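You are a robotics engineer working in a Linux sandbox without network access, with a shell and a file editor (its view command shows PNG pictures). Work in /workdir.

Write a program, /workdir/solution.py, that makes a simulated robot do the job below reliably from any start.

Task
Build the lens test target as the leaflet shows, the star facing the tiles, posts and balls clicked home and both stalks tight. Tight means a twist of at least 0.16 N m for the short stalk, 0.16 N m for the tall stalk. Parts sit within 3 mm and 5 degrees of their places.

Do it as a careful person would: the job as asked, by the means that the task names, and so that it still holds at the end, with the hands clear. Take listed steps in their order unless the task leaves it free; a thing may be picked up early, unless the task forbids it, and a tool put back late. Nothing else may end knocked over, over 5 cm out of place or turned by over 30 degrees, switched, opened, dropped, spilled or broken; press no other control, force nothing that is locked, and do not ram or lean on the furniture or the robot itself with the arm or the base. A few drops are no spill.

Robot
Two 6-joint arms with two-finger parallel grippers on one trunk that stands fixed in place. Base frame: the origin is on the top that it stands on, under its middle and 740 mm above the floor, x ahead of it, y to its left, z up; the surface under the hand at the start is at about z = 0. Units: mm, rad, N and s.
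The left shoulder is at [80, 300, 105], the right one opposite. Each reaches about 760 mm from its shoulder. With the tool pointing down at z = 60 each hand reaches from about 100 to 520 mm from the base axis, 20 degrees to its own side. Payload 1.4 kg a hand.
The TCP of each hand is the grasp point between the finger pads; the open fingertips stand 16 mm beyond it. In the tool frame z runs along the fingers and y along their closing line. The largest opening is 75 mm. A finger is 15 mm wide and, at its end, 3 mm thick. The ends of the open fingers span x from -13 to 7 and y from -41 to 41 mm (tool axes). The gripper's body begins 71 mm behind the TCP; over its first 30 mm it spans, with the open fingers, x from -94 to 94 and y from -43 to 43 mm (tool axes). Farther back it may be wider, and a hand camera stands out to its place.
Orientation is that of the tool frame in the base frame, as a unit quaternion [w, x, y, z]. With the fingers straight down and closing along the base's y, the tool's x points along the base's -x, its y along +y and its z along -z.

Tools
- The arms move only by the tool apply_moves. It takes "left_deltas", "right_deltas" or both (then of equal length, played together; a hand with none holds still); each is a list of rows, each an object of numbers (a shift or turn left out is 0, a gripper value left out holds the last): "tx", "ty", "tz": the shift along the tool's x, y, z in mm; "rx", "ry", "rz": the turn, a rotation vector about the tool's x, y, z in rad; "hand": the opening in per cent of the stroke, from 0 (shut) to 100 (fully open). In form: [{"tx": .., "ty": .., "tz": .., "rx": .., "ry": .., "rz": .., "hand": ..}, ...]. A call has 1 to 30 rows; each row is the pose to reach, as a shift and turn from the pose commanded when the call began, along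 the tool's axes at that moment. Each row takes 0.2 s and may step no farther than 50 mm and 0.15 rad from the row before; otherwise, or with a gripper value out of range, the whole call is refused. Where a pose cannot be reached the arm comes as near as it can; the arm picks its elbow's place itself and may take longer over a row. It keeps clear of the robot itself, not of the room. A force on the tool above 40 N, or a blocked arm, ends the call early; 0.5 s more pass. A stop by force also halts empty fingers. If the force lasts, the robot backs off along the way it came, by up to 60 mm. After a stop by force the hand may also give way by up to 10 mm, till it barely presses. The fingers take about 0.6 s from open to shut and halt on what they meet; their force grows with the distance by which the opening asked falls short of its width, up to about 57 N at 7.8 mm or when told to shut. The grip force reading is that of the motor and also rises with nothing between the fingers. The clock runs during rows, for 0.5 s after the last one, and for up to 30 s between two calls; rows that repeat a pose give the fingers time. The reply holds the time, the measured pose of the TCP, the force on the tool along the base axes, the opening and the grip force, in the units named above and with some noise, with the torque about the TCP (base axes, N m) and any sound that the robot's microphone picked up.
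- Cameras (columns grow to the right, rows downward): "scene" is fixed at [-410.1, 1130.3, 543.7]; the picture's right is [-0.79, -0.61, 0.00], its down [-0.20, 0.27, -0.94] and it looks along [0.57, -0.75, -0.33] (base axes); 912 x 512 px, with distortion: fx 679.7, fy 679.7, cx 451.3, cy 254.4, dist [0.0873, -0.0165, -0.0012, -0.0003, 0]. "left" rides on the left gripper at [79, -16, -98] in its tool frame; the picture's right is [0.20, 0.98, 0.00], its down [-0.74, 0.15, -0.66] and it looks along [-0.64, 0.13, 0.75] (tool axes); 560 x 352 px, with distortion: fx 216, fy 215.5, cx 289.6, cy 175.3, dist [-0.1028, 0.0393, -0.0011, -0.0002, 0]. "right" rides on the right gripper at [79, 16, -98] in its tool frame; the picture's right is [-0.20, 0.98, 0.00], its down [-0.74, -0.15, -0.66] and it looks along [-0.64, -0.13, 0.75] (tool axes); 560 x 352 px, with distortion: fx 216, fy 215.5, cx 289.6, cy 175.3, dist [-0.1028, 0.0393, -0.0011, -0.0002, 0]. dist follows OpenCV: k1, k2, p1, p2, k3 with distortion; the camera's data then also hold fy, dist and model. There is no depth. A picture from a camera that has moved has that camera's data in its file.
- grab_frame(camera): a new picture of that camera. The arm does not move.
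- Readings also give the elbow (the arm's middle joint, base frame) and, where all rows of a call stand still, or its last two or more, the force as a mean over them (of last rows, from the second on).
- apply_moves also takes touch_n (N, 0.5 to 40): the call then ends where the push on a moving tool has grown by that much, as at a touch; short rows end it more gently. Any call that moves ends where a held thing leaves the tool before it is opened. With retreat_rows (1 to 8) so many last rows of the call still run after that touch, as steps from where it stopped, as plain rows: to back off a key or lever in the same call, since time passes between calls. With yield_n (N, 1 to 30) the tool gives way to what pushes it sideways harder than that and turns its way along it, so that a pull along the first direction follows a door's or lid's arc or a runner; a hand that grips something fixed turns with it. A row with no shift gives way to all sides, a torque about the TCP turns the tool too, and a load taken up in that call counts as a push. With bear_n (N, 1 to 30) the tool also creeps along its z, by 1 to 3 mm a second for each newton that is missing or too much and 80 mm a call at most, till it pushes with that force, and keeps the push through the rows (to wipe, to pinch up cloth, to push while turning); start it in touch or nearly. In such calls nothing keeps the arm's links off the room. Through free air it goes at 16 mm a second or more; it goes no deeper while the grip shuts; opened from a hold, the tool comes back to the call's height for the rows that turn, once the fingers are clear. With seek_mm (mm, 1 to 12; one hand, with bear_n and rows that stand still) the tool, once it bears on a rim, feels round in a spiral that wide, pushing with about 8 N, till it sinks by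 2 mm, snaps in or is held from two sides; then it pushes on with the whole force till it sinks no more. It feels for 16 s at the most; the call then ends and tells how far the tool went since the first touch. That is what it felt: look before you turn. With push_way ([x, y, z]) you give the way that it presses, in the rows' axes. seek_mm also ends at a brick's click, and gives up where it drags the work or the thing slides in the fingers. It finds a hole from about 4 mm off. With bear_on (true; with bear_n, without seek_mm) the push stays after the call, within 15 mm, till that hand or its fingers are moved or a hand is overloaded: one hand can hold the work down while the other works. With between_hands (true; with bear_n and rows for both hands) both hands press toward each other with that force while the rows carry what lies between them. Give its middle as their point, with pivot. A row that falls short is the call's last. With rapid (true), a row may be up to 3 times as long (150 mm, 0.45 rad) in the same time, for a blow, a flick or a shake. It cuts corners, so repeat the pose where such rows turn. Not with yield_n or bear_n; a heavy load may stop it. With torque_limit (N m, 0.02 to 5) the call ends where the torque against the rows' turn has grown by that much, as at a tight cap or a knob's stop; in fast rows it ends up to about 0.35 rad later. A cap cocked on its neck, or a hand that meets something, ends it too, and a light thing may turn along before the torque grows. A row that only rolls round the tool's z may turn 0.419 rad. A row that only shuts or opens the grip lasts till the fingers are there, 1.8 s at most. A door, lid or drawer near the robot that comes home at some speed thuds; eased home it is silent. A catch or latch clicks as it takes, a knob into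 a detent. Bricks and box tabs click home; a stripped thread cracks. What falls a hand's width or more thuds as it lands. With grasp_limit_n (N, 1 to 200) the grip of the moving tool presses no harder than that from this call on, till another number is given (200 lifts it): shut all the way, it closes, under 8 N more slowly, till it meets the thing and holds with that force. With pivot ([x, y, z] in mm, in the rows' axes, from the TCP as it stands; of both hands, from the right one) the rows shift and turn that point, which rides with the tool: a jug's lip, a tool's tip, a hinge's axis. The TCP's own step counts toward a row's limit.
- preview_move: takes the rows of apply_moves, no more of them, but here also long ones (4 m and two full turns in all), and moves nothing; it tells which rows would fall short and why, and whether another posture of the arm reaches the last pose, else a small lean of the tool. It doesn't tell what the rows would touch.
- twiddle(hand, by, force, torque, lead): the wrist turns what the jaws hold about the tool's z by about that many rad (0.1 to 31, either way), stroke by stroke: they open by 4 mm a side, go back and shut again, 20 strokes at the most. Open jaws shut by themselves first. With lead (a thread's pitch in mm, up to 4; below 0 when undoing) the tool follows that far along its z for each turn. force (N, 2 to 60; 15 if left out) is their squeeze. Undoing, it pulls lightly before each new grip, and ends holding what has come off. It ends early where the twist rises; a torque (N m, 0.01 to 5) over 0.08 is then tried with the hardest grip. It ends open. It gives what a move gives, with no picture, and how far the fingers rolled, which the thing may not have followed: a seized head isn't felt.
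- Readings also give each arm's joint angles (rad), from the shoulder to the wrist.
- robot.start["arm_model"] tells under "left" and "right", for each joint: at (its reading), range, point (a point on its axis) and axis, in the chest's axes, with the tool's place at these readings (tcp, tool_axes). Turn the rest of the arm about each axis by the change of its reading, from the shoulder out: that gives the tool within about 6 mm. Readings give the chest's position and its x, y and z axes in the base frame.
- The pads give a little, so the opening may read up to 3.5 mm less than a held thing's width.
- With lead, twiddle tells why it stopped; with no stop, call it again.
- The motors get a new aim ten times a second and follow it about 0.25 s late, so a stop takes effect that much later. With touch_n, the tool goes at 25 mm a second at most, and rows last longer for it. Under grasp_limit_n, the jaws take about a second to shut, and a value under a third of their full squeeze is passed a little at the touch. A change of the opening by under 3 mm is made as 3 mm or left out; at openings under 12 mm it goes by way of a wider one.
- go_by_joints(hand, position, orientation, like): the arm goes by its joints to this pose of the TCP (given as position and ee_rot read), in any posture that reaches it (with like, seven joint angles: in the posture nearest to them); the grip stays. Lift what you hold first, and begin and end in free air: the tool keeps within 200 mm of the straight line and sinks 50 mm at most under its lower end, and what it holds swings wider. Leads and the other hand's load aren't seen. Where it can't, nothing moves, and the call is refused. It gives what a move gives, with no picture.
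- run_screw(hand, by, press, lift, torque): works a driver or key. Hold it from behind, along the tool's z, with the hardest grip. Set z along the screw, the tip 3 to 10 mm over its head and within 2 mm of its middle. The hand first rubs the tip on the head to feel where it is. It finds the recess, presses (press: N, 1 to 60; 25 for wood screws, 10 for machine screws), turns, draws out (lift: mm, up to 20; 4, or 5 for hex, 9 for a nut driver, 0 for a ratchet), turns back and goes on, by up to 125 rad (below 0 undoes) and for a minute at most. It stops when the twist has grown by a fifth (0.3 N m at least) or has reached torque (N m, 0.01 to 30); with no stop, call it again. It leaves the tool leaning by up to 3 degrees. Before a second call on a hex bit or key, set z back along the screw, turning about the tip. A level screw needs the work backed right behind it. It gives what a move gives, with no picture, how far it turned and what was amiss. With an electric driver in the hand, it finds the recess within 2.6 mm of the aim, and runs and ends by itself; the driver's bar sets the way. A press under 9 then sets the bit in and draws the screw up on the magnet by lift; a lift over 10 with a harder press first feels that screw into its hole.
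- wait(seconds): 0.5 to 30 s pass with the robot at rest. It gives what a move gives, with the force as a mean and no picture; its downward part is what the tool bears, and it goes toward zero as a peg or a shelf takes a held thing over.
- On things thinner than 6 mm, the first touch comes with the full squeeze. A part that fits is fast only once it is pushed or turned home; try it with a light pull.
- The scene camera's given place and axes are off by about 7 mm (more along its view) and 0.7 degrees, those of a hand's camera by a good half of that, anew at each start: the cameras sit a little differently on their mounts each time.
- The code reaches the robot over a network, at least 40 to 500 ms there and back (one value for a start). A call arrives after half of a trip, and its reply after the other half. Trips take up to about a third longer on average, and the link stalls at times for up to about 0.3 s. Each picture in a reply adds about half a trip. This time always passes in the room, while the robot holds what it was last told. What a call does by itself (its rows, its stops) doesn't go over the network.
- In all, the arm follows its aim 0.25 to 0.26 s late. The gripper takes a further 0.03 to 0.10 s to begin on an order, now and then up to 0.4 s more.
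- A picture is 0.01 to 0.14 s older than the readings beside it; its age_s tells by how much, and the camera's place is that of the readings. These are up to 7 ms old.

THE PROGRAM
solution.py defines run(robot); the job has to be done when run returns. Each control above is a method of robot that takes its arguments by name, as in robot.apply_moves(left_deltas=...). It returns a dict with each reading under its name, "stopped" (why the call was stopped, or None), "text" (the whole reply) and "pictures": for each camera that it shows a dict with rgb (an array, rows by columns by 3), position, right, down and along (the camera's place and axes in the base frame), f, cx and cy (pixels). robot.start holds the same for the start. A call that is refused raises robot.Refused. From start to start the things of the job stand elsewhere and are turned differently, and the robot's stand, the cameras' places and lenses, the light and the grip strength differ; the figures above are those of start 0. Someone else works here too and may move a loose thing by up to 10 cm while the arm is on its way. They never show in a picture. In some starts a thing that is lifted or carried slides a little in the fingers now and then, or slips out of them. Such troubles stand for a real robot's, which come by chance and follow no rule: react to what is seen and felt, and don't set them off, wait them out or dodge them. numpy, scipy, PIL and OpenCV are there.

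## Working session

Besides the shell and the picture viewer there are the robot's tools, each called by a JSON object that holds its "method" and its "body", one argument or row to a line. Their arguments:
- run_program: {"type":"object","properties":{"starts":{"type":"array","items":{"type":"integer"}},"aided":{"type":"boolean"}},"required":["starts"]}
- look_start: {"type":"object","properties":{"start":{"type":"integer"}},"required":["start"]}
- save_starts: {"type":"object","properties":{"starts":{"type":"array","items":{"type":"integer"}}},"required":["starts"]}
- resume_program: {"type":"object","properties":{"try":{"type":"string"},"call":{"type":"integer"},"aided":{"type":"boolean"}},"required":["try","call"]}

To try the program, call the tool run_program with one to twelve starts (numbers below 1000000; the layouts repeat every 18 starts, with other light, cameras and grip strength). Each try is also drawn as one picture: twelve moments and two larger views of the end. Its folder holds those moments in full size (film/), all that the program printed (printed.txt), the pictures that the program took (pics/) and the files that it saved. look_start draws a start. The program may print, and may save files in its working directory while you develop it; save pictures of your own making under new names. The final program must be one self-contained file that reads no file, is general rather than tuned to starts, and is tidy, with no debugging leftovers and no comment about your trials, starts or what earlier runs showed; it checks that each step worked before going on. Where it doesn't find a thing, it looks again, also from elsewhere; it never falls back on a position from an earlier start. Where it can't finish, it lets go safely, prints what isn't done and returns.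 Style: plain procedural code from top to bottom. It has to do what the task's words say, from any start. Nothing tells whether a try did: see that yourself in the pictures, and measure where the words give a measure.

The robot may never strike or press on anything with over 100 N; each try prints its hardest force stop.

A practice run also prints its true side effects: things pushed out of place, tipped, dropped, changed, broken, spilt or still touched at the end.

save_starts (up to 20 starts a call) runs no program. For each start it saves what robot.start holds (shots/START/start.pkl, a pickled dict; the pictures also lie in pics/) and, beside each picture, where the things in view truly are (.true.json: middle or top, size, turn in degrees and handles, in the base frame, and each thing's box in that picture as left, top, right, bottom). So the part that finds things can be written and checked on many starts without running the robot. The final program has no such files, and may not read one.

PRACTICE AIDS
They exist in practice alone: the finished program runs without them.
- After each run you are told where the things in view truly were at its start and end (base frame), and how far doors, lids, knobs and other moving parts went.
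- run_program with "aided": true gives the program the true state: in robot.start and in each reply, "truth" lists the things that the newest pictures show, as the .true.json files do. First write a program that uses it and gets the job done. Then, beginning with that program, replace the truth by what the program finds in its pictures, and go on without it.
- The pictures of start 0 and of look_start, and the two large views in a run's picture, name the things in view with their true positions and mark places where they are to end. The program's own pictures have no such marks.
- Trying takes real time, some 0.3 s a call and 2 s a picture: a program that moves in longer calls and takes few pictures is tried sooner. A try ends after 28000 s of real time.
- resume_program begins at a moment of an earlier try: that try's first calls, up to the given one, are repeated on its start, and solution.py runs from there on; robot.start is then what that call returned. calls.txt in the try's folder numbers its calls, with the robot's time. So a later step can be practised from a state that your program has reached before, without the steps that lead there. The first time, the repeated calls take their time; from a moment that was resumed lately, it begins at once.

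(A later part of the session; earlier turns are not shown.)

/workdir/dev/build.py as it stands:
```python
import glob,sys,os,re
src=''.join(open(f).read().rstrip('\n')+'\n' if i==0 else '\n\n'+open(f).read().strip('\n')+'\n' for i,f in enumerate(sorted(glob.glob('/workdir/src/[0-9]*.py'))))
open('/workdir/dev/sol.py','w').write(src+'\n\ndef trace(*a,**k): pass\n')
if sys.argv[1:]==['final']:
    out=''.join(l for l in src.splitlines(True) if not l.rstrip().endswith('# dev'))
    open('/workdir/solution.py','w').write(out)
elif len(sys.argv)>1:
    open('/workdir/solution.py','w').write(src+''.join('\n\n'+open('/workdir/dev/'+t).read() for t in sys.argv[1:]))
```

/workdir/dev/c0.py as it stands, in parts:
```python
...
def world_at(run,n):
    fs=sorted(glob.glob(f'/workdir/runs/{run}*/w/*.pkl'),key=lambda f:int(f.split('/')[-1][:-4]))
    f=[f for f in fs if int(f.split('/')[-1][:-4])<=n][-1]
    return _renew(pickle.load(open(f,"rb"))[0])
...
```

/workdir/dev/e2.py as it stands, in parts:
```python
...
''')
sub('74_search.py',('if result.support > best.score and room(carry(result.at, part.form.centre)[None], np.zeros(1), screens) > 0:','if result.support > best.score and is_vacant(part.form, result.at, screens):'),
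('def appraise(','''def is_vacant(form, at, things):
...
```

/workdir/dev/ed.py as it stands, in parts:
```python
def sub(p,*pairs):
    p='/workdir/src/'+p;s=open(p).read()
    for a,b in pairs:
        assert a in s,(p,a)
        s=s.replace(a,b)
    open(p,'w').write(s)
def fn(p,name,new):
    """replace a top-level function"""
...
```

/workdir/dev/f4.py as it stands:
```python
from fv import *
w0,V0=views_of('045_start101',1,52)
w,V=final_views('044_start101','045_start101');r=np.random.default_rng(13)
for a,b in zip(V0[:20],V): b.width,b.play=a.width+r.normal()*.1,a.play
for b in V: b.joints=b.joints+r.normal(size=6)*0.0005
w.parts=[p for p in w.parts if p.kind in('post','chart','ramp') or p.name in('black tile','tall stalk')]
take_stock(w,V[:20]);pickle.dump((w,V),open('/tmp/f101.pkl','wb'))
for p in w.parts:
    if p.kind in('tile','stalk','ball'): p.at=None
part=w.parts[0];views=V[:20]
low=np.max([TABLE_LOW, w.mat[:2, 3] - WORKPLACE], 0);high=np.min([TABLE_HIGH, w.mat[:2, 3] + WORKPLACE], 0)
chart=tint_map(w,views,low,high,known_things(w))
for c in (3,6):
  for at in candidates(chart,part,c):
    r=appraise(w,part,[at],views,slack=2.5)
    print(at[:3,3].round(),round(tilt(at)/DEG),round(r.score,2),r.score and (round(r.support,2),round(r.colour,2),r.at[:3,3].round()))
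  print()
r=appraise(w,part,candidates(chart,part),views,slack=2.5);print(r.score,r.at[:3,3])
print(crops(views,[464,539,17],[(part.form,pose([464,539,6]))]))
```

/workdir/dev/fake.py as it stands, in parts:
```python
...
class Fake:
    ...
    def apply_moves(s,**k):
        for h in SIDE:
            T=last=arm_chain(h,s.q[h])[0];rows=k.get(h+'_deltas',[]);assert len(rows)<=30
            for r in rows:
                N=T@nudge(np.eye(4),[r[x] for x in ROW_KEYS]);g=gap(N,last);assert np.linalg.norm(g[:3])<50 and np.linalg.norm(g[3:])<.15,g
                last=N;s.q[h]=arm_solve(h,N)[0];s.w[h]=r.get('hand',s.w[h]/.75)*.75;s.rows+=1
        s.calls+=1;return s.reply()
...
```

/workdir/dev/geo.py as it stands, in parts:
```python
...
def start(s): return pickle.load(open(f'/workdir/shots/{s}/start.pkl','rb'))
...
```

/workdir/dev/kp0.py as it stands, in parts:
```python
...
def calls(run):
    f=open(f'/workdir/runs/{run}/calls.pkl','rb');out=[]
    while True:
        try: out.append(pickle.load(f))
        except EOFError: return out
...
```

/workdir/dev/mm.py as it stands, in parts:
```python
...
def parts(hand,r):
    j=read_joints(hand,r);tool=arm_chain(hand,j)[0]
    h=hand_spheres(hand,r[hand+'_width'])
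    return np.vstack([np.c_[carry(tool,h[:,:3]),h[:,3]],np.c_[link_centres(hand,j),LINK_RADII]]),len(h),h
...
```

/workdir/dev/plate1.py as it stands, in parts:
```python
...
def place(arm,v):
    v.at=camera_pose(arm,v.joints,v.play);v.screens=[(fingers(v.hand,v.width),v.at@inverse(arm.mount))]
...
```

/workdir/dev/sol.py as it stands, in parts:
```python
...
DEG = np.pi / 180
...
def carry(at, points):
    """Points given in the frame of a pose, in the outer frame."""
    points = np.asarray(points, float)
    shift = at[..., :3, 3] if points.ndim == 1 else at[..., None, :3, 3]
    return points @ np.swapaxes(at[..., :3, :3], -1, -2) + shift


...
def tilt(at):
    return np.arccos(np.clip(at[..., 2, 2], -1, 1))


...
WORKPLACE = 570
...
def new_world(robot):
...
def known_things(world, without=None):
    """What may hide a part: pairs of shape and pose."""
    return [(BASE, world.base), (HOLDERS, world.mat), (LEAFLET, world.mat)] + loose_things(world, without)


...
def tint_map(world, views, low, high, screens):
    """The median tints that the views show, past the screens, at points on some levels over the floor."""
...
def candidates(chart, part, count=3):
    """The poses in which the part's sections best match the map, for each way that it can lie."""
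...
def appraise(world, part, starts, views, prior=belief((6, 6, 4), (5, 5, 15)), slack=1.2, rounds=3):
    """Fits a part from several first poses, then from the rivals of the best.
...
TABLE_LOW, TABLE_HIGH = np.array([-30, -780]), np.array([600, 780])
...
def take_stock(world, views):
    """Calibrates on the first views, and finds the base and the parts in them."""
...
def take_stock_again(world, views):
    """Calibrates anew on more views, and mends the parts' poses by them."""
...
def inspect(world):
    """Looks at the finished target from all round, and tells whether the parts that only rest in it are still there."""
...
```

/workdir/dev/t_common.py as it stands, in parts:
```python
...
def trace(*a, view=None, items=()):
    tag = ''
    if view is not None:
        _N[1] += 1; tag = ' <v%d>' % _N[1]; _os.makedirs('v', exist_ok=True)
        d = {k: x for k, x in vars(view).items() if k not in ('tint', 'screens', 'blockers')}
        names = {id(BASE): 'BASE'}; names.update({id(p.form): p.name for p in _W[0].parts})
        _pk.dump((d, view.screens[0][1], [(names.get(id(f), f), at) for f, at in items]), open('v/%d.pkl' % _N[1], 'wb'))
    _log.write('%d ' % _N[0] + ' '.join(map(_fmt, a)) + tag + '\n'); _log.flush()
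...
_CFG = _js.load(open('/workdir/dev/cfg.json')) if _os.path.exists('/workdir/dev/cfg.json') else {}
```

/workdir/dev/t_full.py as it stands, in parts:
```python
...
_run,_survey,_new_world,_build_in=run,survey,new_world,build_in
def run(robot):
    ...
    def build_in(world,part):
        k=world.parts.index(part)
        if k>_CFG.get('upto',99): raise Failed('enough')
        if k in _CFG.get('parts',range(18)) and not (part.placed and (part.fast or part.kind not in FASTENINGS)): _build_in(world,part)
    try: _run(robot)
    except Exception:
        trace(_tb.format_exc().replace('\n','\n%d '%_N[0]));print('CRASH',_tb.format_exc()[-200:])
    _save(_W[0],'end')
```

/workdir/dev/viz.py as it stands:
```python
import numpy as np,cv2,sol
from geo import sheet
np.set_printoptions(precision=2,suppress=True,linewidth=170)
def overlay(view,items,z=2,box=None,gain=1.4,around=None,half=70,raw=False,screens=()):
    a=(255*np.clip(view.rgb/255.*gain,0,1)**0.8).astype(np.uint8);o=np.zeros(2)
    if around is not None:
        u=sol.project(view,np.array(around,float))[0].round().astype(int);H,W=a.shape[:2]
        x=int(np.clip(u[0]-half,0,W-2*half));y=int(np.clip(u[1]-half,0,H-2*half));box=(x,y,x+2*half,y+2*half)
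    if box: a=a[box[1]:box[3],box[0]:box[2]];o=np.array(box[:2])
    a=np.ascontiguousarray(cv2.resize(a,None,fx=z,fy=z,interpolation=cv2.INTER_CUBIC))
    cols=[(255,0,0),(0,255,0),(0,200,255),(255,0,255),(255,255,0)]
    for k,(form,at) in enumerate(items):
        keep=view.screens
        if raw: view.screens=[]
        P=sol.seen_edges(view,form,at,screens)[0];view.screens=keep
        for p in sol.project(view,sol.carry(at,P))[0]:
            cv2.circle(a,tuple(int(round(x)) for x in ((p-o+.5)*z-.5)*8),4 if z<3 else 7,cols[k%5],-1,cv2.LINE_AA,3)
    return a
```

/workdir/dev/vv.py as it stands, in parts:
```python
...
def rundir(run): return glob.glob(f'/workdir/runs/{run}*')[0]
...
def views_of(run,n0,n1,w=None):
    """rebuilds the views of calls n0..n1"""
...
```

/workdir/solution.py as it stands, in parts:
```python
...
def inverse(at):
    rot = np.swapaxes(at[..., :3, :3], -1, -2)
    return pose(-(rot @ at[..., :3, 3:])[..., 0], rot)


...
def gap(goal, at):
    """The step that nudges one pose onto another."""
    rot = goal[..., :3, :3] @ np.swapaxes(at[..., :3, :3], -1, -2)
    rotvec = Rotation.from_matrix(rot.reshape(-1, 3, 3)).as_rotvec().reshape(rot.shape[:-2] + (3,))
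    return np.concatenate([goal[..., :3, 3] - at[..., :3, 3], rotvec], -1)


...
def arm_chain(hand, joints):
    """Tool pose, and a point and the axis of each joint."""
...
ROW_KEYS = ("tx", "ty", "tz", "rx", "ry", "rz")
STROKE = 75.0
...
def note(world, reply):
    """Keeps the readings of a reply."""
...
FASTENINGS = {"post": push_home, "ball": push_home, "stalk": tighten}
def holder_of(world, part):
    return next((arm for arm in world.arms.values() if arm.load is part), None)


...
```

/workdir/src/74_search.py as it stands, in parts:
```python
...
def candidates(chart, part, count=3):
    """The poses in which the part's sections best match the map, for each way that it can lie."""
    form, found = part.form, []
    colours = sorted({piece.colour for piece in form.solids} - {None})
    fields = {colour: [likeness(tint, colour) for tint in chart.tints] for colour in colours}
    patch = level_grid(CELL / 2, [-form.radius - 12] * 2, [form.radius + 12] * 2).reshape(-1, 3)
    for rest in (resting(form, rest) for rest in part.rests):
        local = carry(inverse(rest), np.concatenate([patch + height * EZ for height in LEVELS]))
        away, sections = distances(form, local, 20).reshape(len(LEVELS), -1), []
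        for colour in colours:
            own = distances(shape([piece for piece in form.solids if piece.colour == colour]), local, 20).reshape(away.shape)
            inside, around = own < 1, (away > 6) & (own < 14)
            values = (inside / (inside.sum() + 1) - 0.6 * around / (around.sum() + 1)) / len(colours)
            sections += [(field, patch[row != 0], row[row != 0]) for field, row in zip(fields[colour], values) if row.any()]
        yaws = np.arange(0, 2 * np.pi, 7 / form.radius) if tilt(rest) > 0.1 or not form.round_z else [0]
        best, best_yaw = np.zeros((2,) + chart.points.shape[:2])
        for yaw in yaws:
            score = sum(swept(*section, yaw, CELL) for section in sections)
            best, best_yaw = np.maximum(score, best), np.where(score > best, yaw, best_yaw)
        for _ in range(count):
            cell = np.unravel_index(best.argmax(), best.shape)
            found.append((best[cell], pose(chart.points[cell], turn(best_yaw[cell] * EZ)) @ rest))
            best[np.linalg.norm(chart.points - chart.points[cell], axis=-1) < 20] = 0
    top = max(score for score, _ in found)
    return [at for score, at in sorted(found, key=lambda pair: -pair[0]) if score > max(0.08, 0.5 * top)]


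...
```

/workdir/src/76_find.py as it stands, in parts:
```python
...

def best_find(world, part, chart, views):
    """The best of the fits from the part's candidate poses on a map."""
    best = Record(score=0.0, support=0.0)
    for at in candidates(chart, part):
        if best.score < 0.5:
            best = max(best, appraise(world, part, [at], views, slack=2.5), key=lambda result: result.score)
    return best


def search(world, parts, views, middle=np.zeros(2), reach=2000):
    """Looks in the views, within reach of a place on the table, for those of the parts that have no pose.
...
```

```bash
cd /workdir/src; cat 60_motion* 86_put*; cat ../dev/c0.py
```

```text
# ---------------------------------------------------------------- moving

ROW_KEYS = ("tx", "ty", "tz", "rx", "ry", "rz")
STROKE = 75.0
PLAY = 0.002
LONGEST_LEAD = 75.0
# How far each joint's motor and its link give way, in rad for each N m.
MOTOR_GIVE = 1 / np.array([200, 380, 500, 12, 14, 12])
LINK_GIVE = np.array([0.08, 0.08, 0.09, 0.35, 0.6, 0.3]) * DEG
# Joints of the right arm (the left mirrors them) that keep it out of the way, and that hold its hand high over its side.
PARKED = np.array([-1.2, -0.6, 2.0, 1.2, 0.0, 0.0])
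RAISED = np.array([0.1, -0.5, 1.8, 1.2, 0.0, 0.0])


def mirrored(hand, joints):
    return joints * np.array([-SIDE[hand], 1, 1, 1, -SIDE[hand], -SIDE[hand]])


def take_up_play(arm, first_joint):
    arm.play = float(np.clip(arm.play + (first_joint - arm.joints[0]) / PLAY, -1, 1))


def note(world, reply):
    """Keeps the readings of a reply."""
    for arm in world.arms.values():
        joints = read_joints(arm.name, reply)
        take_up_play(arm, joints[0])
        arm.joints, arm.width, arm.force = joints, reply[arm.name + "_width"], np.array(reply[arm.name + "_force"])
    world.snaps += "snap" in reply.get("text", "")
    return reply


def send(world, arm, path, opening=None, start=None, **options):
    """One call that takes the arm through rows of joints. They count from its readings, unless a start is given."""
    local = inverse(arm_chain(arm.name, arm.joints if start is None else start)[0]) @ arm_chain(arm.name, np.asarray(path))[0]
    rows = [dict(zip(ROW_KEYS, step.tolist())) for step in gap(local, np.eye(4))]
    if opening is not None:
        rows = [dict(row, hand=float(np.clip(100 * opening / STROKE, 0, 100))) for row in rows]
    reply = note(world, world.robot.apply_moves(**{arm.name + "_deltas": rows}, **options))
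    arm.aim = arm.joints if reply["stopped"] else path[-1]
    for one in world.arms.values():
        if one.load and one.width < one.held_width / 2:
            part, one.load = one.load, None
            part.at, part.last = None, tool_now(one)[:3, 3]
            raise Failed(f"the {part.name} slipped out of the fingers")
    return reply


def glide(world, arm, goal, pace=14, opening=None, **options):
    """Takes the tool straight to a true pose."""
    start = tool_now(arm)
    step = gap(goal, start)
    count = int(max(np.linalg.norm(step[:3]) / pace, np.linalg.norm(step[3:]) / 0.08)) + 1
    tools = nudge(start, np.linspace(0, 1, count + 1)[1:, None] * step)
    swivel = joints_for(arm, goal, arm.play)[0][0] - arm.joints[0]
    joints, margin = joints_for(arm, tools, np.clip(arm.play + 4 * swivel / PLAY, -1, 1))
    if margin.min() < -0.02 or count > 30:
        raise Failed(f"the {arm.name} arm does not reach there")
    return send(world, arm, joints, opening, **options)


def settle(world, arm, goal, within):
    """Corrects the soft arm until the tool lies so near to a true pose, or till something is in its way."""
    for _ in range(5):
        miss = gap(goal, tool_now(arm))
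        trace("  settle", miss[:3], miss[3:] / DEG)  # dev
        if np.linalg.norm(miss * [1, 1, 0.5, 40, 40, 40]) < within or np.linalg.norm(arm.force) > 13:
            return
        glide(world, arm, nudge(tool_now(arm), 0.65 * miss))


def set_fingers(world, arm, opening):
    """Opens or shuts the fingers, and leaves the arm's aim as it is."""
    return send(world, arm, [arm.aim], opening, start=arm.aim)


def drive(world, arm, joints, count):
    """In touch with something: takes the arm's aim to these joints, wherever the tool itself stays."""
    return send(world, arm, np.linspace(arm.aim, joints, count + 1)[1:], start=arm.aim)


def retrace(world, arm, rows, **options):
    """In touch with something: takes the arm's aim along rows of joints, from the nearest one on."""
    return send(world, arm, rows[np.abs(rows - arm.aim).sum(1).argmin():], start=arm.aim, **options)


def drive_to(world, arm, tool, pace=4):
    """In touch with something: aims the tool at a true pose."""
    joints = joints_for(arm, tool, arm.play)[0]
    step = gap(*arm_chain(arm.name, np.array([joints, arm.aim]))[0])
    return drive(world, arm, joints, min(30, int(max(np.linalg.norm(step[:3]) / pace, np.linalg.norm(step[3:]) / 0.05)) + 1))


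def press(world, arm, tool, point, forces):
    """Presses straight down on a point from a tool pose with each of the forces, till something snaps.
    The soft joints are aimed beyond that pose by as much as they give way, so that the tool keeps it."""
    home, snaps = joints_for(arm, tool, arm.play)[0], world.snaps
    held, points, axes = arm_chain(arm.name, home)
    torques, trim = (np.cross(point - points, -EZ) * axes).sum(1) / 1000, np.zeros(6)
    for force in forces:
        wanted = home + force * torques * LINK_GIVE
        aim = wanted + force * torques * MOTOR_GIVE + trim
        if np.linalg.norm(gap(arm_chain(arm.name, aim)[0], held)[:3]) > LONGEST_LEAD:
            break
        reply = drive(world, arm, aim, 4)
        trim[3:] += (wanted - arm.joints)[3:]
        trace("  press", force, arm.force, "joints off", (arm.joints - wanted) * 1000, "trim", trim[3:] * 1000, "lead", np.linalg.norm(gap(arm_chain(arm.name, aim)[0], held)[:3]))  # dev
        if world.snaps > snaps or reply["stopped"] or np.linalg.norm(arm.force) > 34:
            break


def spaced(arm, curve, pace):
    """Rows along a dense curve of joints that start and end gently; pace is the longest step in mm."""
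    tools = arm_chain(arm.name, curve)[0]
    steps = gap(tools[1:], tools[:-1])
    effort = np.max([np.linalg.norm(steps[:, :3], axis=1) / pace, np.linalg.norm(steps[:, 3:], axis=1) / 0.135,
                     np.abs(np.diff(curve, axis=0)).max(1) / 0.2], 0)
    done = np.r_[0, np.cumsum(effort + 1e-9)]
    count = int(np.ceil(done[-1])) + (2 if done[-1] > 1 else 0)
    strides = np.minimum(1, 0.45 * np.minimum(np.arange(count) + 1, count - np.arange(count)))
    while strides.sum() < done[-1] and count > 1:
        strides = np.insert(strides, count // 2, 1)
    marks = np.cumsum(strides) / strides.sum() * done[-1]
    return np.stack([np.interp(marks, done, column) for column in curve.T], -1)


def follow(world, arm, curve, opening=None, pace=42):
    """Follows a curve of joints through free air."""
    marks = spaced(arm, curve, pace)
    for piece in np.array_split(marks, 1 + (len(marks) - 1) // 22):
        rows = spaced(arm, np.vstack([arm.joints, piece]), pace)
        reply = send(world, arm, rows, opening)
        miss = gap(arm_chain(arm.name, rows[-1])[0], arm_chain(arm.name, arm.joints)[0])
        if reply["stopped"] or np.linalg.norm(miss[:3]) > 20 or np.linalg.norm(miss[3:]) > 0.15:
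            arm.balks += 1
            raise NoWay(f"the {arm.name} arm was held up ({reply['stopped'] or 'it fell short'})")


def bezier(corners, count):
    share = np.linspace(0, 1, count)[:, None]
    return np.hstack([(1 - share) ** 3, 3 * share * (1 - share) ** 2, 3 * share ** 2 * (1 - share), share ** 3]) @ corners


def within_range(joints):
    """The nearest joints that keep off their ends and leave the elbow bent."""
    return np.clip(joints, JOINT_LOW + [0.05, 0.05, 0.6, 0.05, 0.05, 0.05], JOINT_HIGH - 0.05)


def displaced(arm, joints, shift):
    """Joints that shift the tool. Where the arm does not reach that far, it tilts the tool to get there."""
    goal = shifted(arm_chain(arm.name, joints)[0], shift)
    joints = within_range(arm_solve(arm.name, goal)[0])
    for _ in range(8):
        tool, points, axes = arm_chain(arm.name, joints)
        slopes = np.cross(axes, tool[..., None, :3, 3] - points)
        step = (goal - tool)[..., None, :3, 3] @ np.linalg.pinv(slopes)
        joints = within_range(joints + step[..., 0, :].clip(-0.2, 0.2))
    return joints


def way_out(arm, joints, spheres, obstacles):
    """The direction, from straight up to straight back, in which the hand best gets clear."""
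    back = -arm_chain(arm.name, joints)[0][:3, 2]
    ways = unit(np.array([EZ, EZ + back, back]))
    rows = displaced(arm, joints, ways[:, None] * np.array([10, 20, 35, 55])[:, None])
    return ways[np.argmax(arm_room(arm, rows, spheres, obstacles, 16).sum(1) - [0, 0.5, 1])]


def route(world, arm, start, goal, spheres, obstacles):
    """A curve of joints that keeps well clear, but for its ends, or None.
    The best of some arches is bent further at random for as long as it comes too near to something."""
    hazards = (obstacles, arm_shapes(world.arms[OTHER[arm.name]], BERTH))
    first, last = (np.array([arm_room(arm, joints[None], spheres, things) for things in hazards]) for joints in (start, goal))
    leave, arrive = (way_out(arm, joints, spheres, obstacles) for joints in (start, goal))
    arches = [(0, 0, 0.33), (50, 50, 0.2), (90, 90, 0), (160, 160, 0.1), (160, 40, 0), (40, 160, 0), (160, 160, 0), (260, 260, 0)]
    best = Record(cost=np.inf)
    for attempt in range(100):
        if attempt < len(arches):
            rise, fall, share = arches[attempt]
            middle = np.array([displaced(arm, start + share * (goal - start), rise * leave),
                               displaced(arm, goal + share * (start - goal), fall * arrive)])
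        else:
            middle = within_range(best.middle + world.dice.normal(size=(2, 6)) * [1, 1, 1, 1.6, 1.6, 2] * world.dice.uniform(0.02, 0.3))
        curve = bezier(np.vstack([start, middle, goal]), 200)
        rows = spaced(arm, curve, 10)
        ways = np.cumsum(np.linalg.norm(np.diff(arm_chain(arm.name, np.vstack([start, rows]))[0][:, :3, 3], axis=0), axis=1))
        wanted = np.minimum(16, np.minimum(first + 0.15 * ways, last + 0.15 * (ways[-1] - ways)) - 1.5)
        gaps = np.array([arm_room(arm, rows, spheres, things) for things in hazards])
        lacks = np.maximum(wanted - gaps, 0)
        clear = lacks.max() < 6 and (gaps > np.minimum(first, last).clip(None, 5) - 2).all() and np.abs(curve[:, 4]).max() < 1.4
        cost = (lacks ** 2).sum() + 100 * (not clear) + ways[-1] / 100
        if cost < best.cost:
            best = Record(cost=cost, middle=middle, curve=curve if clear else None)
        if clear and not lacks.any():
            return curve
    return best.curve


def get_clear(world, arm, spheres, obstacles):
    """Draws the empty hand out from among things, till these spheres on its tool have room or it comes nearer to something."""
    own = hand_spheres(arm.name, arm.width)
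    rows = displaced(arm, arm.joints, way_out(arm, arm.joints, own, obstacles) * np.arange(0, 121, 10)[:, None])
    gaps = arm_room(arm, rows, own, obstacles, 8)
    count = arm_room(arm, rows[np.minimum.accumulate(gaps) > min(gaps[0], 4) - 3], spheres, obstacles, 8).argmax()
    if count:
        trace("get clear", count)  # dev
        follow(world, arm, np.vstack([arm.joints, rows[1:count + 1]]))


def travel(world, arm, goal, opening=None):
    """Takes an arm, with what it holds, to these joints round all known things.
    It goes by way of higher poses if need be, or if it was held up the last time."""
    obstacles = obstacles_for(world, arm)
    spheres = hand_spheres(arm.name, opening or arm.width, arm.load and (arm.load.form, arm.grasp))
    if arm.load is None:
        get_clear(world, arm, spheres, obstacles)
    ends = [displaced(arm, joints, 70 * way_out(arm, joints, spheres, obstacles)) for joints in (arm.joints, goal)]
    for stops in (2 * [[], ends, [mirrored(arm.name, RAISED)]])[arm.balks % 3:][:3]:
        stops, curves = [joints for joints in stops if arm_room(arm, joints[None], spheres, obstacles)[0] > 10], []
        for start, end in itertools.pairwise([arm.joints, *stops, goal]):
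            curves.append(route(world, arm, start, end, spheres, obstacles))
            if curves[-1] is None:
                break
        else:
            trace("travel", arm.name, len(stops)) if stops else None  # dev
            for curve in curves:
                follow(world, arm, curve, opening, 34 if arm.load else 42)
            arm.balks = 0
            return
    raise NoWay(f"there is no clear way for the {arm.name} arm")
# ---------------------------------------------------------------- putting a part down or in

# For each kind of part: how deep it is first lowered into its seat, and how deep it has to get to count as entered.
PROBES = {"tile": (8, 1.5), "post": (9, 4.5), "chart": (7, 2.5), "rail": (8, 3.5), "ramp": (8, 1.5), "stalk": (THREAD_LEAD_IN, 3.25),
          "ball": (8.5, 4.25)}
LEAST_SWEEP = 15 * DEG


def aim_held(world, arm, at, pace=4):
    """In touch with something: aims the held part at a true pose."""
    drive_to(world, arm, at @ inverse(arm.grasp), pace)


def set_down(world, arm, planned):
    """Puts the held part on the table: at the planned spot, if there is one and the hand reaches it, else at a free one.
    Where the fingers are in the way, it is let go a little above the spot."""
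    part, best, drops = arm.load, (np.inf, None), np.array([0, 5, 10, 20])
    spots = (spot for rest in part.rests for spot in itertools.islice(free_spots(world, part, rest), 60))
    for spot in itertools.chain([] if planned is None else [planned], spots):
        poses = turned_alike(part, spot) if part.form.round_z else spot[None]
        poses = shifted(poses[:, None], drops[:, None] * EZ).reshape(-1, 4, 4)
        costs = put_costs(world, arm, part, holding(arm), poses, HOVER)[:, 0] + np.resize(drops, len(poses))
        best = min(best, (costs.min(), poses[costs.argmin()]), key=lambda pair: pair[0])
        if best[0] < (10 if spot is planned else 2.5):
            break
    cost, spot = best
    if not np.isfinite(cost):
        raise Failed(f"there is no place to put the {part.name} down")
    carry_to(world, arm, shifted(spot, HOVER * EZ))
    check_hold(world, arm)
    for height in (4, -2):
        creep(world, arm, shifted(spot, height * EZ))
    aim_held(world, arm, shifted(spot, max(height_over(arm, spot), 0) * EZ))
    part.at, part.lost = settled(world, part, let_go(world, arm)), False


def witness_merits(world, arm, cameras):
    """How well each pose of the other hand's camera shows the held part's foot and the base, across the holding hand's line of sight."""
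    other, part, at, merits = world.arms[OTHER[arm.name]], arm.load, held_pose(arm), []
    blind, foot = unit((tool_now(arm) @ arm.mount)[:3, 3] - at[:3, 3]), part_spheres(part.form, at)[:, :3]
    foot = foot[foot[:, 2] < foot[:, 2].min() + (90 if part.kind == "chart" else 30)]
    points, globes = np.vstack([foot, carry(world.base, BASE.point[::20])]), [(shape([s]), at) for s in part.form.solids if s.ball]
    screens = arm_shapes(arm) + world.trunk + loose_things(world) + globes
    for camera in cameras:
        sight, local = camera[:3, 3] - at[:3, 3], carry(inverse(camera), points)
        seen = unscreened(Record(at=camera), points, screens + [(fingers(other.name, 13), camera @ inverse(other.mount))])
        seen &= (np.abs(local[:, :2]) < local[:, 2:] * (1.1, 0.75)).all(1)
        across = 1 - max((unit(sight) @ blind) ** 2, (unit(sight) @ at[:3, 1]) ** 2 * (part.kind == "rail"))
        if part.kind == "chart":
            across = np.interp(-unit(sight) @ at[:3, 0], (0.35, 0.6, 0.8, 1), (0, 1, 1, 0.6))
        slant = np.interp(unit(sight)[2], (0.15, 0.4, 0.6, 1), (0.1, 1, 1, 0.2))
        merits.append(seen[:len(foot)].mean() ** 3 * (0.2 + seen[len(foot):].mean()) * across * slant / np.linalg.norm(sight))
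    return merits


def call_witness(world, arm):
    """Brings the other hand's camera to where it shows best what the holding hand's camera cannot, clear of that hand's way down."""
    other, part, at = world.arms[OTHER[arm.name]], arm.load, held_pose(arm)
    joints, cameras = viewpoints(world, other, at[:3, 3], 185, 400, 1200, 30 * DEG)
    lowered = [(form, shifted(place, -share * (ENTRY[part.kind] + HOVER) * EZ))
               for form, place in arm_shapes(arm, BERTH) + [(part.form, at)] for share in (0.5, 1)]
    clear = arm_room(other, joints, hand_spheres(other.name, 13), lowered) > 12 if len(joints) else []
    for index in np.argsort(witness_merits(world, arm, cameras[clear]))[::-1][:3]:
        with contextlib.suppress(NoWay):
            travel(world, other, joints[clear][index], 13)
            return [other]
    return []


def line_up(world, arm, seat, witnesses):
    """Looks at the held part and its seat (a pose on the base). Gives the seat's pose as this arm's readings have it."""
    views = [snap(world, one) for one in [arm] + witnesses]
    patch = anchor_views(world, views)
    fit_held(world, arm, views, patch @ tool_now(arm))
    if witnesses: trace("witness", view=views[1], items=[(gauge(world)[0], world.base), (arm.load.form, patch @ held_pose(arm))])  # dev
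    return inverse(patch) @ nearest_alike(arm.load, world.base @ seat, patch @ held_pose(arm))


def height_over(arm, seat):
    """How high the held part is over its seat, with what the links give way unread under its push."""
    at, (_, points, axes) = held_pose(arm), arm_chain(arm.name, arm.joints)
    give = (np.cross(at[:3, 3] - points, EZ) * axes).sum(1) ** 2 @ LINK_GIVE / 1000
    trace("over", gap(at, seat) / [1, 1, 1, DEG, DEG, DEG], "F", arm.force, "->", at[2, 3] - seat[2, 3] + give * max(arm.force[2] - 2, 0))  # dev
    return at[2, 3] - seat[2, 3] + give * max(arm.force[2] - 2, 0)


def creep(world, arm, at):
    """Lowers the held part to a pose, mending half of what it is off, as the arm's steps scatter."""
    miss = gap(at, held_pose(arm))
    trace("  creep", miss / [1, 1, 1, DEG, DEG, DEG])  # dev
    glide(world, arm, nudge(held_pose(arm), miss * [0.6, 0.6, 1, 0.7, 0.7, 0.7]) @ inverse(arm.grasp), 3)


def foot_height(arm, seat):
    """How high the highest corner of the held part's foot is over its seat; inf if a corner is off to a side."""
    corners = oblong(0, 0, 0, *(arm.load.form.high - arm.load.form.low)[:2])
    misses = carry(held_pose(arm), corners) - carry(seat, corners)
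    trace("foot", misses[:, 2], np.abs(misses[:, :2]).max(0))  # dev
    return misses[:, 2].max() if np.abs(misses[:, :2]).max() < 4.5 else np.inf


def turning_rows(arm, at, angle):
    """Rows of joints that turn the held part clockwise about its axis, from a pose on."""
    curve = joints_for(arm, at @ spin(EZ, -np.linspace(0, angle, 36)) @ inverse(arm.grasp), arm.play)[0]
    return np.vstack([curve[0], spaced(arm, curve, 10)])


def enter_seat(world, arm, goal, entry):
    """Lowers the held part a little way into the mouth of its seat, and tells whether it got there.
    A stalk that hangs on its stud is turned to and fro, so that it slips on."""
    depth, enough = PROBES[arm.load.kind]
    glide(world, arm, shifted(goal, (entry + 8) * EZ) @ inverse(arm.grasp))
    for height in (6, 4, 2, -depth):
        if arm.force[2] > 16:
            return False
        creep(world, arm, shifted(goal, (entry + height) * EZ))
    if arm.load.kind == "stalk" and height_over(arm, goal) > entry - enough:
        rows = turning_rows(arm, shifted(goal, (entry - depth) * EZ), LEAST_SWEEP)
        send(world, arm, np.vstack(2 * [rows, rows[::-1]]), start=arm.aim)
    return height_over(arm, goal) < entry - enough


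def sink(world, arm, goal, entry):
    """Takes the entered part down as far as it goes, and eases the hand. Posts and balls are pressed to make them click."""
    part, snaps = arm.load, world.snaps
    for height in np.linspace(held_pose(arm)[2, 3] - goal[2, 3], -2.5, 2 + int(entry / 24))[1:]:
        aim_held(world, arm, shifted(goal, height * EZ))
        if height_over(arm, goal) > max(height, 0) + 5:
            break
    if part.kind in FASTENINGS:
        press(world, arm, goal @ inverse(arm.grasp), goal[:3, 3], (5, 10, 14, 18, 22) if part.kind == "post" else (5, 10))
        part.fast = world.snaps > snaps
    elif height_over(arm, goal) > 4:
        stuck = shifted(goal, height_over(arm, goal) * EZ)
        press(world, arm, stuck @ inverse(arm.grasp), stuck[:3, 3], (3, 6))
    left = 0 if part.kind in FASTENINGS else max(held_pose(arm)[2, 3] - goal[2, 3], 0)
    aim_held(world, arm, shifted(goal, left * EZ), 8)


def try_seat(world, arm, seat, goal, entry, witnesses):
    """One try to get the held part home. As parts can swing in the fingers unfelt, pictures have the last word."""
    part = arm.load
    if not enter_seat(world, arm, goal, entry):
        return False
    if part.kind == "stalk":
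        return True
    if part.kind == "chart":
        goal = line_up(world, arm, seat, witnesses)
        if foot_height(arm, goal) > entry - PROBES["chart"][1]:
            return False
    sink(world, arm, goal, entry)
    if part.fast or part.kind == "tile" and height_over(arm, goal) < 3.3:
        return True
    return foot_height(arm, line_up(world, arm, seat, witnesses)) < 0.65 * entry


def insert(world, arm, seat):
    """Lowers the held part into its seat; seat may be a pose above it, from which the part slides home.
    Where it meets the rim, both hands look again and it is tried a little to each side.
    Gives the seat's pose as the arm's readings have it."""
    part, witnesses = arm.load, []
    entry = (world.base @ part.seat)[2, 3] + ENTRY[part.kind] - seat[2, 3]
    carry_to(world, arm, shifted(seat, (entry + HOVER) * EZ))
    seat = inverse(world.base) @ seat
    for attempt in range(16):
        if attempt in (6, 11) or not witnesses and attempt in (0, 1, 3)[part.kind == "tile":]:
            witnesses = call_witness(world, arm) or witnesses
        goal = line_up(world, arm, seat, witnesses)
        aside = 0.6 * np.sqrt(max(attempt - 1, 0)) * np.array([np.cos(2.4 * attempt), np.sin(2.4 * attempt), np.sin(1.7 * attempt)])
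        aside *= 0.5 if part.kind == "chart" else 1
        if try_seat(world, arm, seat, nudge(goal, np.r_[aside[:2], 0, 0, 0, 0.4 * aside[2] / part.form.radius]), entry, witnesses):
            return goal
        aim_held(world, arm, shifted(goal, (max(entry + 2, height_over(arm, goal)) + 6) * EZ), 6)
    raise Failed(f"the {part.name} does not go in")


def roll_range(world, arm, seat):
    """The longest run of clockwise turns of a stalk on its stud that the hand can follow."""
    turns = -np.arange(144) * 5 * DEG
    free = put_costs(world, arm, arm.load, holding(arm), seat @ spin(EZ, turns[:72]), STUD_HEIGHT + HOVER)[:, 0] < 4
    runs = [list(group) for clear, group in itertools.groupby(range(144), lambda index: free[index % 72]) if clear]
    return turns[max(runs, key=len, default=[0])[:36]]


def screw_on(world, arm, seat):
    """Sets the held stalk on its stud and screws it down by its shaft, stroke by stroke, till the twist rises twice in a row."""
    turns, other = roll_range(at_rest(world), arm, seat), world.arms[OTHER[arm.name]]
    trace("range", turns[[0, -1]] / DEG)  # dev
    if np.ptp(turns) < LEAST_SWEEP:
        raise Failed(f"there is no room to turn the {arm.load.name}")
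    goal = insert(world, arm, seat @ spin(EZ, turns[0]))
    goal = shifted(goal, (STUD_HEIGHT - THREAD_LEAD_IN) * EZ)
    aim_held(world, arm, goal)
    with contextlib.suppress(NoWay):
        travel(world, other, mirrored(other.name, PARKED))
    rows, opening, stops = turning_rows(arm, goal, np.ptp(turns)), arm.width + 9, 0
    for turned in np.arange(0, 7, np.ptp(turns) / (2 * np.pi)):
        reply = retrace(world, arm, rows, **({"torque_limit": 0.18} if turned > 3 else {}))
        trace("stroke", turned, reply[arm.name + "_moment"][2], reply["stopped"], gap(held_pose(arm), goal)[:3], arm.force)  # dev
        stops = stops + 1 if reply["stopped"] else 0
        if stops == 2:
            break
        set_fingers(world, arm, opening)
        retrace(world, arm, rows[::-1])
        set_fingers(world, arm, 0)
import pickle,sys,glob,__main__
import sol
from sol import *
np.set_printoptions(precision=1,suppress=True,linewidth=170)
def calls(run):
    f=open(glob.glob(f'/workdir/runs/{run}*/calls.pkl')[0],'rb');out=[]
    try:
        while 1: out.append(pickle.load(f))
    except EOFError: return out
def world_at(run,n):
    fs=sorted(glob.glob(f'/workdir/runs/{run}*/w/*.pkl'),key=lambda f:int(f.split('/')[-1][:-4]))
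    f=[f for f in fs if int(f.split('/')[-1][:-4])<=n][-1]
    return _renew(pickle.load(open(f,"rb"))[0])
_t=open("/workdir/dev/t_common.py").read();exec(_t[_t.index("def _renew"):_t.index("def _load")])
```

```bash
cd /workdir/dev; ls -t | head -40; ls ../runs/043_start84 ../runs/044_start96; head -c 1500 ../runs/043_start84/printed.txt; grep -n "found\|again\|FIND" ../runs/043_start84/trace.txt | head -50
```

```text
r1.py
sol.py
e3.py
e2.py
e1.py
f4.py
f3.py
f2.py
f1.py
fv.py
z0.py
vv.py
viz.py
v0.py
top.py
t_tiles.py
t_survey.py
t_stud.py
t_stalk.py
t_prev.py
t_press.py
t_parts.py
t_full.py
t_fric.py
t_common.py
sv2.py
sv.py
surv0.py
st3.py
st2.py
st1.py
st0.py
sp2.py
sm.py
show.py
sh.py
s2.py
s1.py
rp.py
rc3.py
../runs/043_start84:
calls.pkl
calls.txt
film
film.png
pics
printed.txt
replies.txt
solution.py
trace.txt
v
w

../runs/044_start96:
calls.txt
film
film.png
pics
printed.txt
solution.py
The short stalk took a twist of 0.32 N m.
While working on the tall stalk: the fingers did not get the tall stalk.
The tall stalk took a twist of 0.34 N m.
The lens test target is built.
3:53 found right post 0.20 [418.6 -233.0 7.6]
4:53 found left post 0.20 [415.3 -168.4 8.2]
5:53 found star chart 0.60 [481.9 -239.4 7.9]
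6:53 found ramp 0.58 [379.8 -386.5 3.5]
7:53 found rail 0.77 [192.4 -22.9 8.7]
8:53 found black tile 0.77 [422.3 441.8 6.8]
9:53 found grey tile 0.69 [281.1 307.1 8.1]
10:53 found white tile 0.65 [478.6 390.9 8.3]
11:53 found yellow tile 0.82 [215.1 268.4 7.6]
12:53 found purple tile 0.85 [467.5 240.3 7.6]
13:53 found teal tile 0.89 [436.6 293.8 6.9]
14:53 found blue tile 0.82 [353.1 425.7 7.5]
15:53 found green tile 0.82 [188.5 166.8 5.8]
16:53 found red tile 0.80 [422.0 370.1 7.0]
17:53 found short stalk 0.73 [301.4 -291.6 22.8]
18:53 found tall stalk 0.75 [315.6 -173.9 21.4]
19:53 found mirror ball 0.41 [239.1 -376.0 20.5]
20:53 found grey ball 0.70 [161.4 -270.9 12.6]
21:84 again black tile 0.76 [-0.3 0.7 -1.4 0.2 -0.5 0.0]
22:84 again grey tile 0.72 [-0.4 0.2 0.3 0.6 -0.3 0.1]
23:84 again white tile 0.65 [0.1 0.1 -0.3 -0.2 -0.3 -0.1]
24:84 again yellow tile 0.83 [-0.5 0.2 -0.1 0.9 -0.4 0.2]
25:84 again purple tile 0.85 [-0.2 0.8 -0.1 0.3 -0.5 -0.1]
26:84 again teal tile 0.89 [-0.4 0.5 -0.4 0.4 -0.6 0.2]
27:84 again blue tile 0.82 [-0.3 0.2 -0.3 0.2 -0.6 0.0]
28:84 again green tile 0.81 [0.2 -0.3 1.4 -0.4 -0.7 0.3]
29:84 again red tile 0.79 [-0.3 0.0 -1.2 0.2 -1.2 0.2]
30:84 again rail 0.79 [-0.0 -0.2 0.4 -0.1 -0.2 -0.2]
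31:84 again ramp 0.58 [-0.7 0.3 -2.6 0.1 0.1 0.1]
32:84 again short stalk 0.69 [-0.6 -0.7 0.6 0.0 0.0 0.1]
33:84 again tall stalk 0.62 [-0.6 -0.3 -0.1 -0.1 -0.0 -0.2]
34:84 again mirror ball 0.42 [-0.1 0.7 -2.1 0.5 -0.4 -0.4]
35:84 again grey ball 0.70 [0.3 -0.4 -0.0 -0.1 -0.1 0.0]
36:84 found right post 0.18 [416.3 -235.9 8.0]
37:84 found left post 0.18 [417.7 -170.4 9.0]
38:84 found star chart 0.61 [481.6 -239.5 8.5]
521:592 found tall stalk 0.55 [315.2 -174.4 22.2]
522:592 FIND tall stalk last 4 [315.2 -174.4 21.8]
```

```bash
cd /workdir/dev; cat sv2.py | head -30; python3 build.py; cat > rg.py <<'E'
from vv import *
import time
class Stub:
    class Refused(Exception): pass
def one(run):
    C=calls(run);n=min(int(f.split('/')[-1][:-4]) for f in glob.glob(rundir(run)+'/w/*.pkl'))
    ref=world_at(run,n);r=Stub();r.start=C[0][3];w=new_world(r)
    w,V=views_of(run,1,n,w);t=time.process_time()
    take_stock(w,V[:20]);t1=time.process_time()-t;take_stock_again(w,V[:32])
    out=[]
    for a,b in zip(w.parts,ref.parts):
        if a.at is None or b.at is None: out.append(f'{a.name}: new {a.at is not None} ref {b.at is not None}');continue
        d=np.linalg.norm(carry(a.at,a.form.centre)-carry(b.at,a.form.centre))
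        if d>3: out.append(f'{a.name}: {d:.0f} new {a.at[:3,3].round()} ref {b.at[:3,3].round()}')
    print(run,len(V),'%.0f %.0f s'%(t1,time.process_time()-t),'low',[(p.name,round(p.score,2)) for p in w.parts if p.score<.4],out,flush=True)
sol.trace=lambda *a,**k:None
for run in sys.argv[1:]:
    try: one(run)
    except Exception as e: print(run,'ERR',repr(e),flush=True)
E
export OMP_NUM_THREADS=1; R=$(ls ../runs | grep -E '^(043|040|045)'); A=$(echo "$R" | awk 'NR%2==0'); B=$(echo "$R" | awk 'NR%2==1'); (timeout 570 python3 rg.py $A > /tmp/rgA.txt 2>&1 &); timeout 570 python3 rg.py $B > /tmp/rgB.txt 2>&1; sleep 5; cat /tmp/rgA.txt /tmp/rgB.txt
```

```text
# rebuild the survey of a run from its pictures
from c0 import *
import json,os
from PIL import Image
def survey_views(run):
    d=glob.glob(f'/workdir/runs/{run}*/')[0];C=calls(run)
    class R: start=None
    fs=sorted(glob.glob(d+'pics/*.json'),key=lambda f:int(f.split('/')[-1].split('_')[0]))
    R.start=C[0][3];w=new_world(R);V=[];k=0
    grabs=[f for f in fs]
    for n,name,kw,r in C:
        if name=='grab_frame':
            hand=kw['camera'];arm=w.arms[hand]
            while k<len(fs):
                j=json.load(open(fs[k]));k+=1
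                if hand in fs[k-1] and np.linalg.norm(np.array(j['position'])-(arm_chain(hand,arm.joints)[0]@camera_mount(hand))[:3,3])<6: break
            pic=dict(j,rgb=np.array(Image.open(fs[k-1][:-4]+'png').convert('RGB')))
            R.grab_frame=lambda camera:{'pictures':{camera:pic}}
            V.append(snap(w,arm))
            if len(V)==20: return w,V
        else: note(w,r)
if __name__=='__main__':
    run=sys.argv[1];w,V=survey_views(run);W=world_at(run,99999);W0=world_at(run,51)
    for a in w.arms.values():
        a.mount=W.arms[a.name].mount
        for s in W0.arms[a.name].sightings:
            k=[i for i,v in enumerate(V) if v.hand==a.name and np.abs(v.joints-s.joints).max()<0.01]
            print(a.name,k,'first',gap(s.base,camera_pose(W0.arms[a.name],s.joints,s.play)@s.seen)/[1,1,1,DEG,DEG,DEG],'final',gap(s.base,camera_pose(W.arms[a.name],s.joints,s.play)@s.seen)/[1,1,1,DEG,DEG,DEG],'sd',np.sqrt(np.diag(s.noise))/[1,1,1,DEG,DEG,DEG])
040_start73 32 49 61 s low [] []
040_start75 32 44 54 s low [('grey ball', np.float64(0.38))] []
040_start77 32 48 58 s low [] []
040_start79 32 44 73 s low [('mirror ball', np.float64(0.34))] ['right post: 5 new [ 368. -187.    9.] ref [ 366. -186.    8.]', 'mirror ball: 4 new [  17. -150.   13.] ref [  14. -151.   13.]']
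040_start81 32 43 53 s low [('mirror ball', np.float64(0.4))] []
040_start83 32 45 58 s low [('mirror ball', np.float64(0.23))] ['left post: 5 new [414. -69.   9.] ref [414. -70.   9.]']
043_start85 32 41 52 s low [] []
043_start87 32 49 61 s low [] ['white tile: 6 new [460. 508.  13.] ref [456. 505.   7.]']
043_start89 32 52 64 s low [('mirror ball', np.float64(0.39))] ['rail: 5 new [163. 147.  21.] ref [169. 144.   6.]']
040_start72 32 46 57 s low [('mirror ball', np.float64(0.39))] []
040_start74 32 51 79 s low [('short stalk', np.float64(0.4)), ('tall stalk', np.float64(0.39)), ('mirror ball', np.float64(0.25))] ['mirror ball: new True ref False']
040_start76 32 41 51 s low [] []
040_start78 32 40 51 s low [] []
040_start80 32 42 54 s low [] []
040_start82 32 46 59 s low [('mirror ball', np.float64(0.26))] []
043_start84 32 39 48 s low [] []
043_start86 32 40 51 s low [] ['rail: 6 new [151.  18.  19.] ref [154.  21.   4.]']
043_start88 32 47 61 s low [('mirror ball', np.float64(0.37))] []
```

```bash
cd /workdir/dev; grep -n "found rail\|again rail" ../runs/043_start8[69]/trace.txt; grep -n "found white\|again white" ../runs/043_start87/trace.txt; cat > rg2.py <<'E'
from vv import *
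class Stub:
    class Refused(Exception): pass
run,name=sys.argv[1:3]
C=calls(run);n=min(int(f.split('/')[-1][:-4]) for f in glob.glob(rundir(run)+'/w/*.pkl'))
r=Stub();r.start=C[0][3];w=new_world(r)
w,V=views_of(run,1,n,w)
def tr(*a,**k):
    if len(a)>1 and a[1]==name: print(*[('%.2f'%x if isinstance(x,float) else x) for x in a])
sol.trace=tr
w.parts=[p for p in w.parts if p.kind in('post','chart','ramp') or p.name==name]
take_stock(w,V[:20]);part=[p for p in w.parts if p.name==name][0];print(part.at)
pickle.dump((w,V),open(f'/tmp/{run}.pkl','wb')) if 0 else 0
low=np.max([TABLE_LOW, w.mat[:2, 3] - WORKPLACE], 0);high=np.min([TABLE_HIGH, w.mat[:2, 3] + WORKPLACE], 0)
keep=part.at;part.at=None;chart=tint_map(w,V[:20],low,high,known_things(w))
for at in candidates(chart,part):
    r=appraise(w,part,[at],V[:20],slack=2.5)
    print(at[:3,3].round(),round(tilt(at)/DEG),round(r.score,2),r.score and (round(r.support,2),round(r.colour,2),r.at[:3,3].round(),round(tilt(r.at)/DEG)))
E
export OMP_NUM_THREADS=1; python3 rg2.py 043_start89 rail > /tmp/a.txt & python3 rg2.py 043_start87 "white tile"; wait; cat /tmp/a.txt
```

```text
../runs/043_start86/trace.txt:5:51 found rail 0.75 [155.3 18.7 5.0]
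../runs/043_start86/trace.txt:28:83 again rail 0.64 [-1.6 2.2 -0.9 -0.1 0.0 -0.0]
../runs/043_start89/trace.txt:6:52 found rail 0.73 [168.9 144.2 5.8]
../runs/043_start89/trace.txt:29:86 again rail 0.70 [-0.3 0.1 0.6 -0.3 -0.4 -0.1]
9:52 found white tile 0.70 [456.4 506.7 1.9]
22:85 again white tile 0.70 [-0.6 -1.8 -1.0 -0.4 -0.3 -0.2]
found white tile 0.50 [458.84 507.98   6.18] True
[[  0.51  -0.74  -0.44 458.84]
 [  0.78   0.61  -0.12 507.98]
 [  0.36  -0.28   0.89  12.24]
 [  0.     0.     0.     1.  ]]
[446. 510.  14.] 90 0.5 (np.float64(0.59), np.float64(0.87), array([459., 508.,   6.]), 27)
[456. 508.   0.] 0 0.7 (np.float64(0.86), np.float64(0.83), array([456., 507.,   2.]), 21)
found rail 0.53 [164.82 145.34  22.08] True
[[ -0.52   0.62   0.59 164.82]
 [  0.46   0.78  -0.42 145.34]
 [ -0.72   0.05  -0.69  20.98]
 [  0.     0.     0.     1.  ]]
[163. 147.  10.] 90 0.53 (np.float64(0.59), np.float64(0.9), array([165., 145.,  22.]), 134)
[175. 165.  10.] 90 0.39 (np.float64(0.45), np.float64(0.84), array([163., 149.,  15.]), 89)
[148. 129.  10.] 90 0.4 (np.float64(0.47), np.float64(0.85), array([163., 148.,  11.]), 92)
[168. 146.   0.] 0 0.73 (np.float64(0.87), np.float64(0.82), array([169., 144.,   6.]), 4)
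[156. 128.   0.] 0 0.74 (np.float64(0.86), np.float64(0.84), array([169., 144.,   6.]), 4)
[183. 164.   0.] 0 0.78 (np.float64(0.88), np.float64(0.88), array([169., 144.,   6.]), 4)
```

```bash
cd /workdir/dev; grep -n -A6 "^def carry(" ../src/10_geometry.py; python3 - <<'E'
from ed import *
sub('74_search.py',("""    return [at for score, at in sorted(found, key=lambda pair: -pair[0]) if score > max(0.08, 0.5 * top)]""",
"""    return np.array([at for score, at in sorted(found, key=lambda pair: -pair[0]) if score > max(0.08, 0.5 * top)])""")) if 0 else None
import inspect;print(inspect.getsource(sub))
E
grep -ln "def candidates\|def best_find" ../src/*; cat /tmp/rgA.txt /tmp/rgB.txt | tail -3
```

```text
60:def carry(at, points):
61-    """Points given in the frame of a pose, in the outer frame."""
62-    points = np.asarray(points, float)
63-    shift = at[..., :3, 3] if points.ndim == 1 else at[..., None, :3, 3]
64-    return points @ np.swapaxes(at[..., :3, :3], -1, -2) + shift
65-
66-
def sub(p,*pairs):
    p='/workdir/src/'+p;s=open(p).read()
    for a,b in pairs:
        assert a in s,(p,a)
        s=s.replace(a,b)
    open(p,'w').write(s)

../src/74_search.py
../src/76_find.py
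043_start84 32 39 48 s low [] []
043_start86 32 40 51 s low [] ['rail: 6 new [151.  18.  19.] ref [154.  21.   4.]']
043_start88 32 47 61 s low [('mirror ball', np.float64(0.37))] []
```

```bash
cd /workdir/dev; python3 - <<'E'
from ed import *
sub('74_search.py',("""    return [at for score, at in sorted(found, key=lambda pair: -pair[0]) if score > max(0.08, 0.5 * top)]""",
"""    return np.array([at for score, at in sorted(found, key=lambda pair: -pair[0]) if score > max(0.08, 0.5 * top)])"""))
fn('76_find.py','best_find','''def best_find(world, part, chart, views):
    """The best of the fits from the part's candidate poses on a map, taken place by place."""
    best, starts = Record(score=0.0, support=0.0), candidates(chart, part)
    while len(starts) and best.score < 0.55:
        middles = carry(starts, part.form.centre)
        near = np.linalg.norm(middles - middles[0], axis=1) < part.form.radius
        best = max(best, appraise(world, part, starts[near], views, slack=2.5), key=lambda result: result.score)
        starts = starts[~near]
    return best
''')
E
python3 build.py; grep -n -A12 "^def best_find" ../src/76_find.py
cat >> t_full.py <<'E'
_send=send;_DROP=[None]
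def send(world,arm,path,opening=None,start=None,**options):
    if _DROP[0] is None:
        seed=int(abs(world.robot.start['right_position'][2]*1000+world.robot.start['left_position'][2]*77)) if 'right_position' in world.robot.start else 1
        rng=np.random.default_rng(seed+_CFG.get('seed',0));_DROP[0]=[[g[rng.integers(len(g))] for g in _CFG.get('drop',[])],rng]
    names,rng=_DROP[0];part=arm.load
    if part and world.parts.index(part) in names and start is None and len(path)>6 and not options:
        names.remove(world.parts.index(part));tools=arm_chain(arm.name,np.asarray(path))[0][:,:3,3]
        k=int(np.clip(np.searchsorted(np.maximum.accumulate(np.linalg.norm(tools-tools[0],axis=1)),rng.uniform(0,_CFG.get('far',110))),1,len(path)-1))
        local=inverse(arm_chain(arm.name,arm.joints)[0])@arm_chain(arm.name,np.asarray(path)[:k+3])[0]
        rows=[dict(zip(ROW_KEYS,s.tolist()),hand=0 if i<k-1 else min(100,100*(arm.width+14)/STROKE)) for i,s in enumerate(gap(local,np.eye(4)))]
        note(world,world.robot.apply_moves(**{arm.name+'_deltas':rows}));print('DROP',part.name);trace('DROP',part.name,tools[k])
        return _send(world,arm,[arm.joints]*4,0)
    return _send(world,arm,path,opening,start,**options)
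E
python3 - <<'E'
s=open('/workdir/dev/t_full.py').read()
s=s.replace("""(part.fast or part.kind not in FASTENINGS)): _build_in(world,part)""","""(part.fast or part.kind not in FASTENINGS)):
            if getattr(part,'given_up',0): return
            try: _build_in(world,part)
            except Failed as e:
                if not _CFG.get('drop') or part.kind in('post','chart','stalk') or holder_of(world,part): raise
                print('GIVEN UP',e);part.given_up=1""")
open('/workdir/dev/t_full.py','w').write(s)
E
echo '{"drop":[[0,1,2,3,4,5,6,7,8],[9,10],[12,13],[13],[14,15],[16,17]]}' > cfg.json; python3 build.py t_common.py t_full.py; python3 -c "import ast;ast.parse(open('/workdir/solution.py').read())"; export OMP_NUM_THREADS=1; python3 rg.py 043_start89 043_start87 > /tmp/a.txt & python3 rg.py 043_start86 045_start101; wait; cat /tmp/a.txt; python3 f4.py | tail -3
```

```text
27:def best_find(world, part, chart, views):
28-    """The best of the fits from the part's candidate poses on a map, taken place by place."""
29-    best, starts = Record(score=0.0, support=0.0), candidates(chart, part)
30-    while len(starts) and best.score < 0.55:
31-        middles = carry(starts, part.form.centre)
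32-        near = np.linalg.norm(middles - middles[0], axis=1) < part.form.radius
33-        best = max(best, appraise(world, part, starts[near], views, slack=2.5), key=lambda result: result.score)
34-        starts = starts[~near]
35-    return best
36-
37-
38-def search(world, parts, views, middle=np.zeros(2), reach=2000):
39-    """Looks in the views, within reach of a place on the table, for those of the parts that have no pose.
043_start86 32 36 47 s low [] []
045_start101 32 44 58 s low [('mirror ball', np.float64(0.32))] []
043_start89 32 37 49 s low [('mirror ball', np.float64(0.39))] []
043_start87 32 40 53 s low [] []

0.261798249997655 [ 346.48 -138.52   25.31]
9
```

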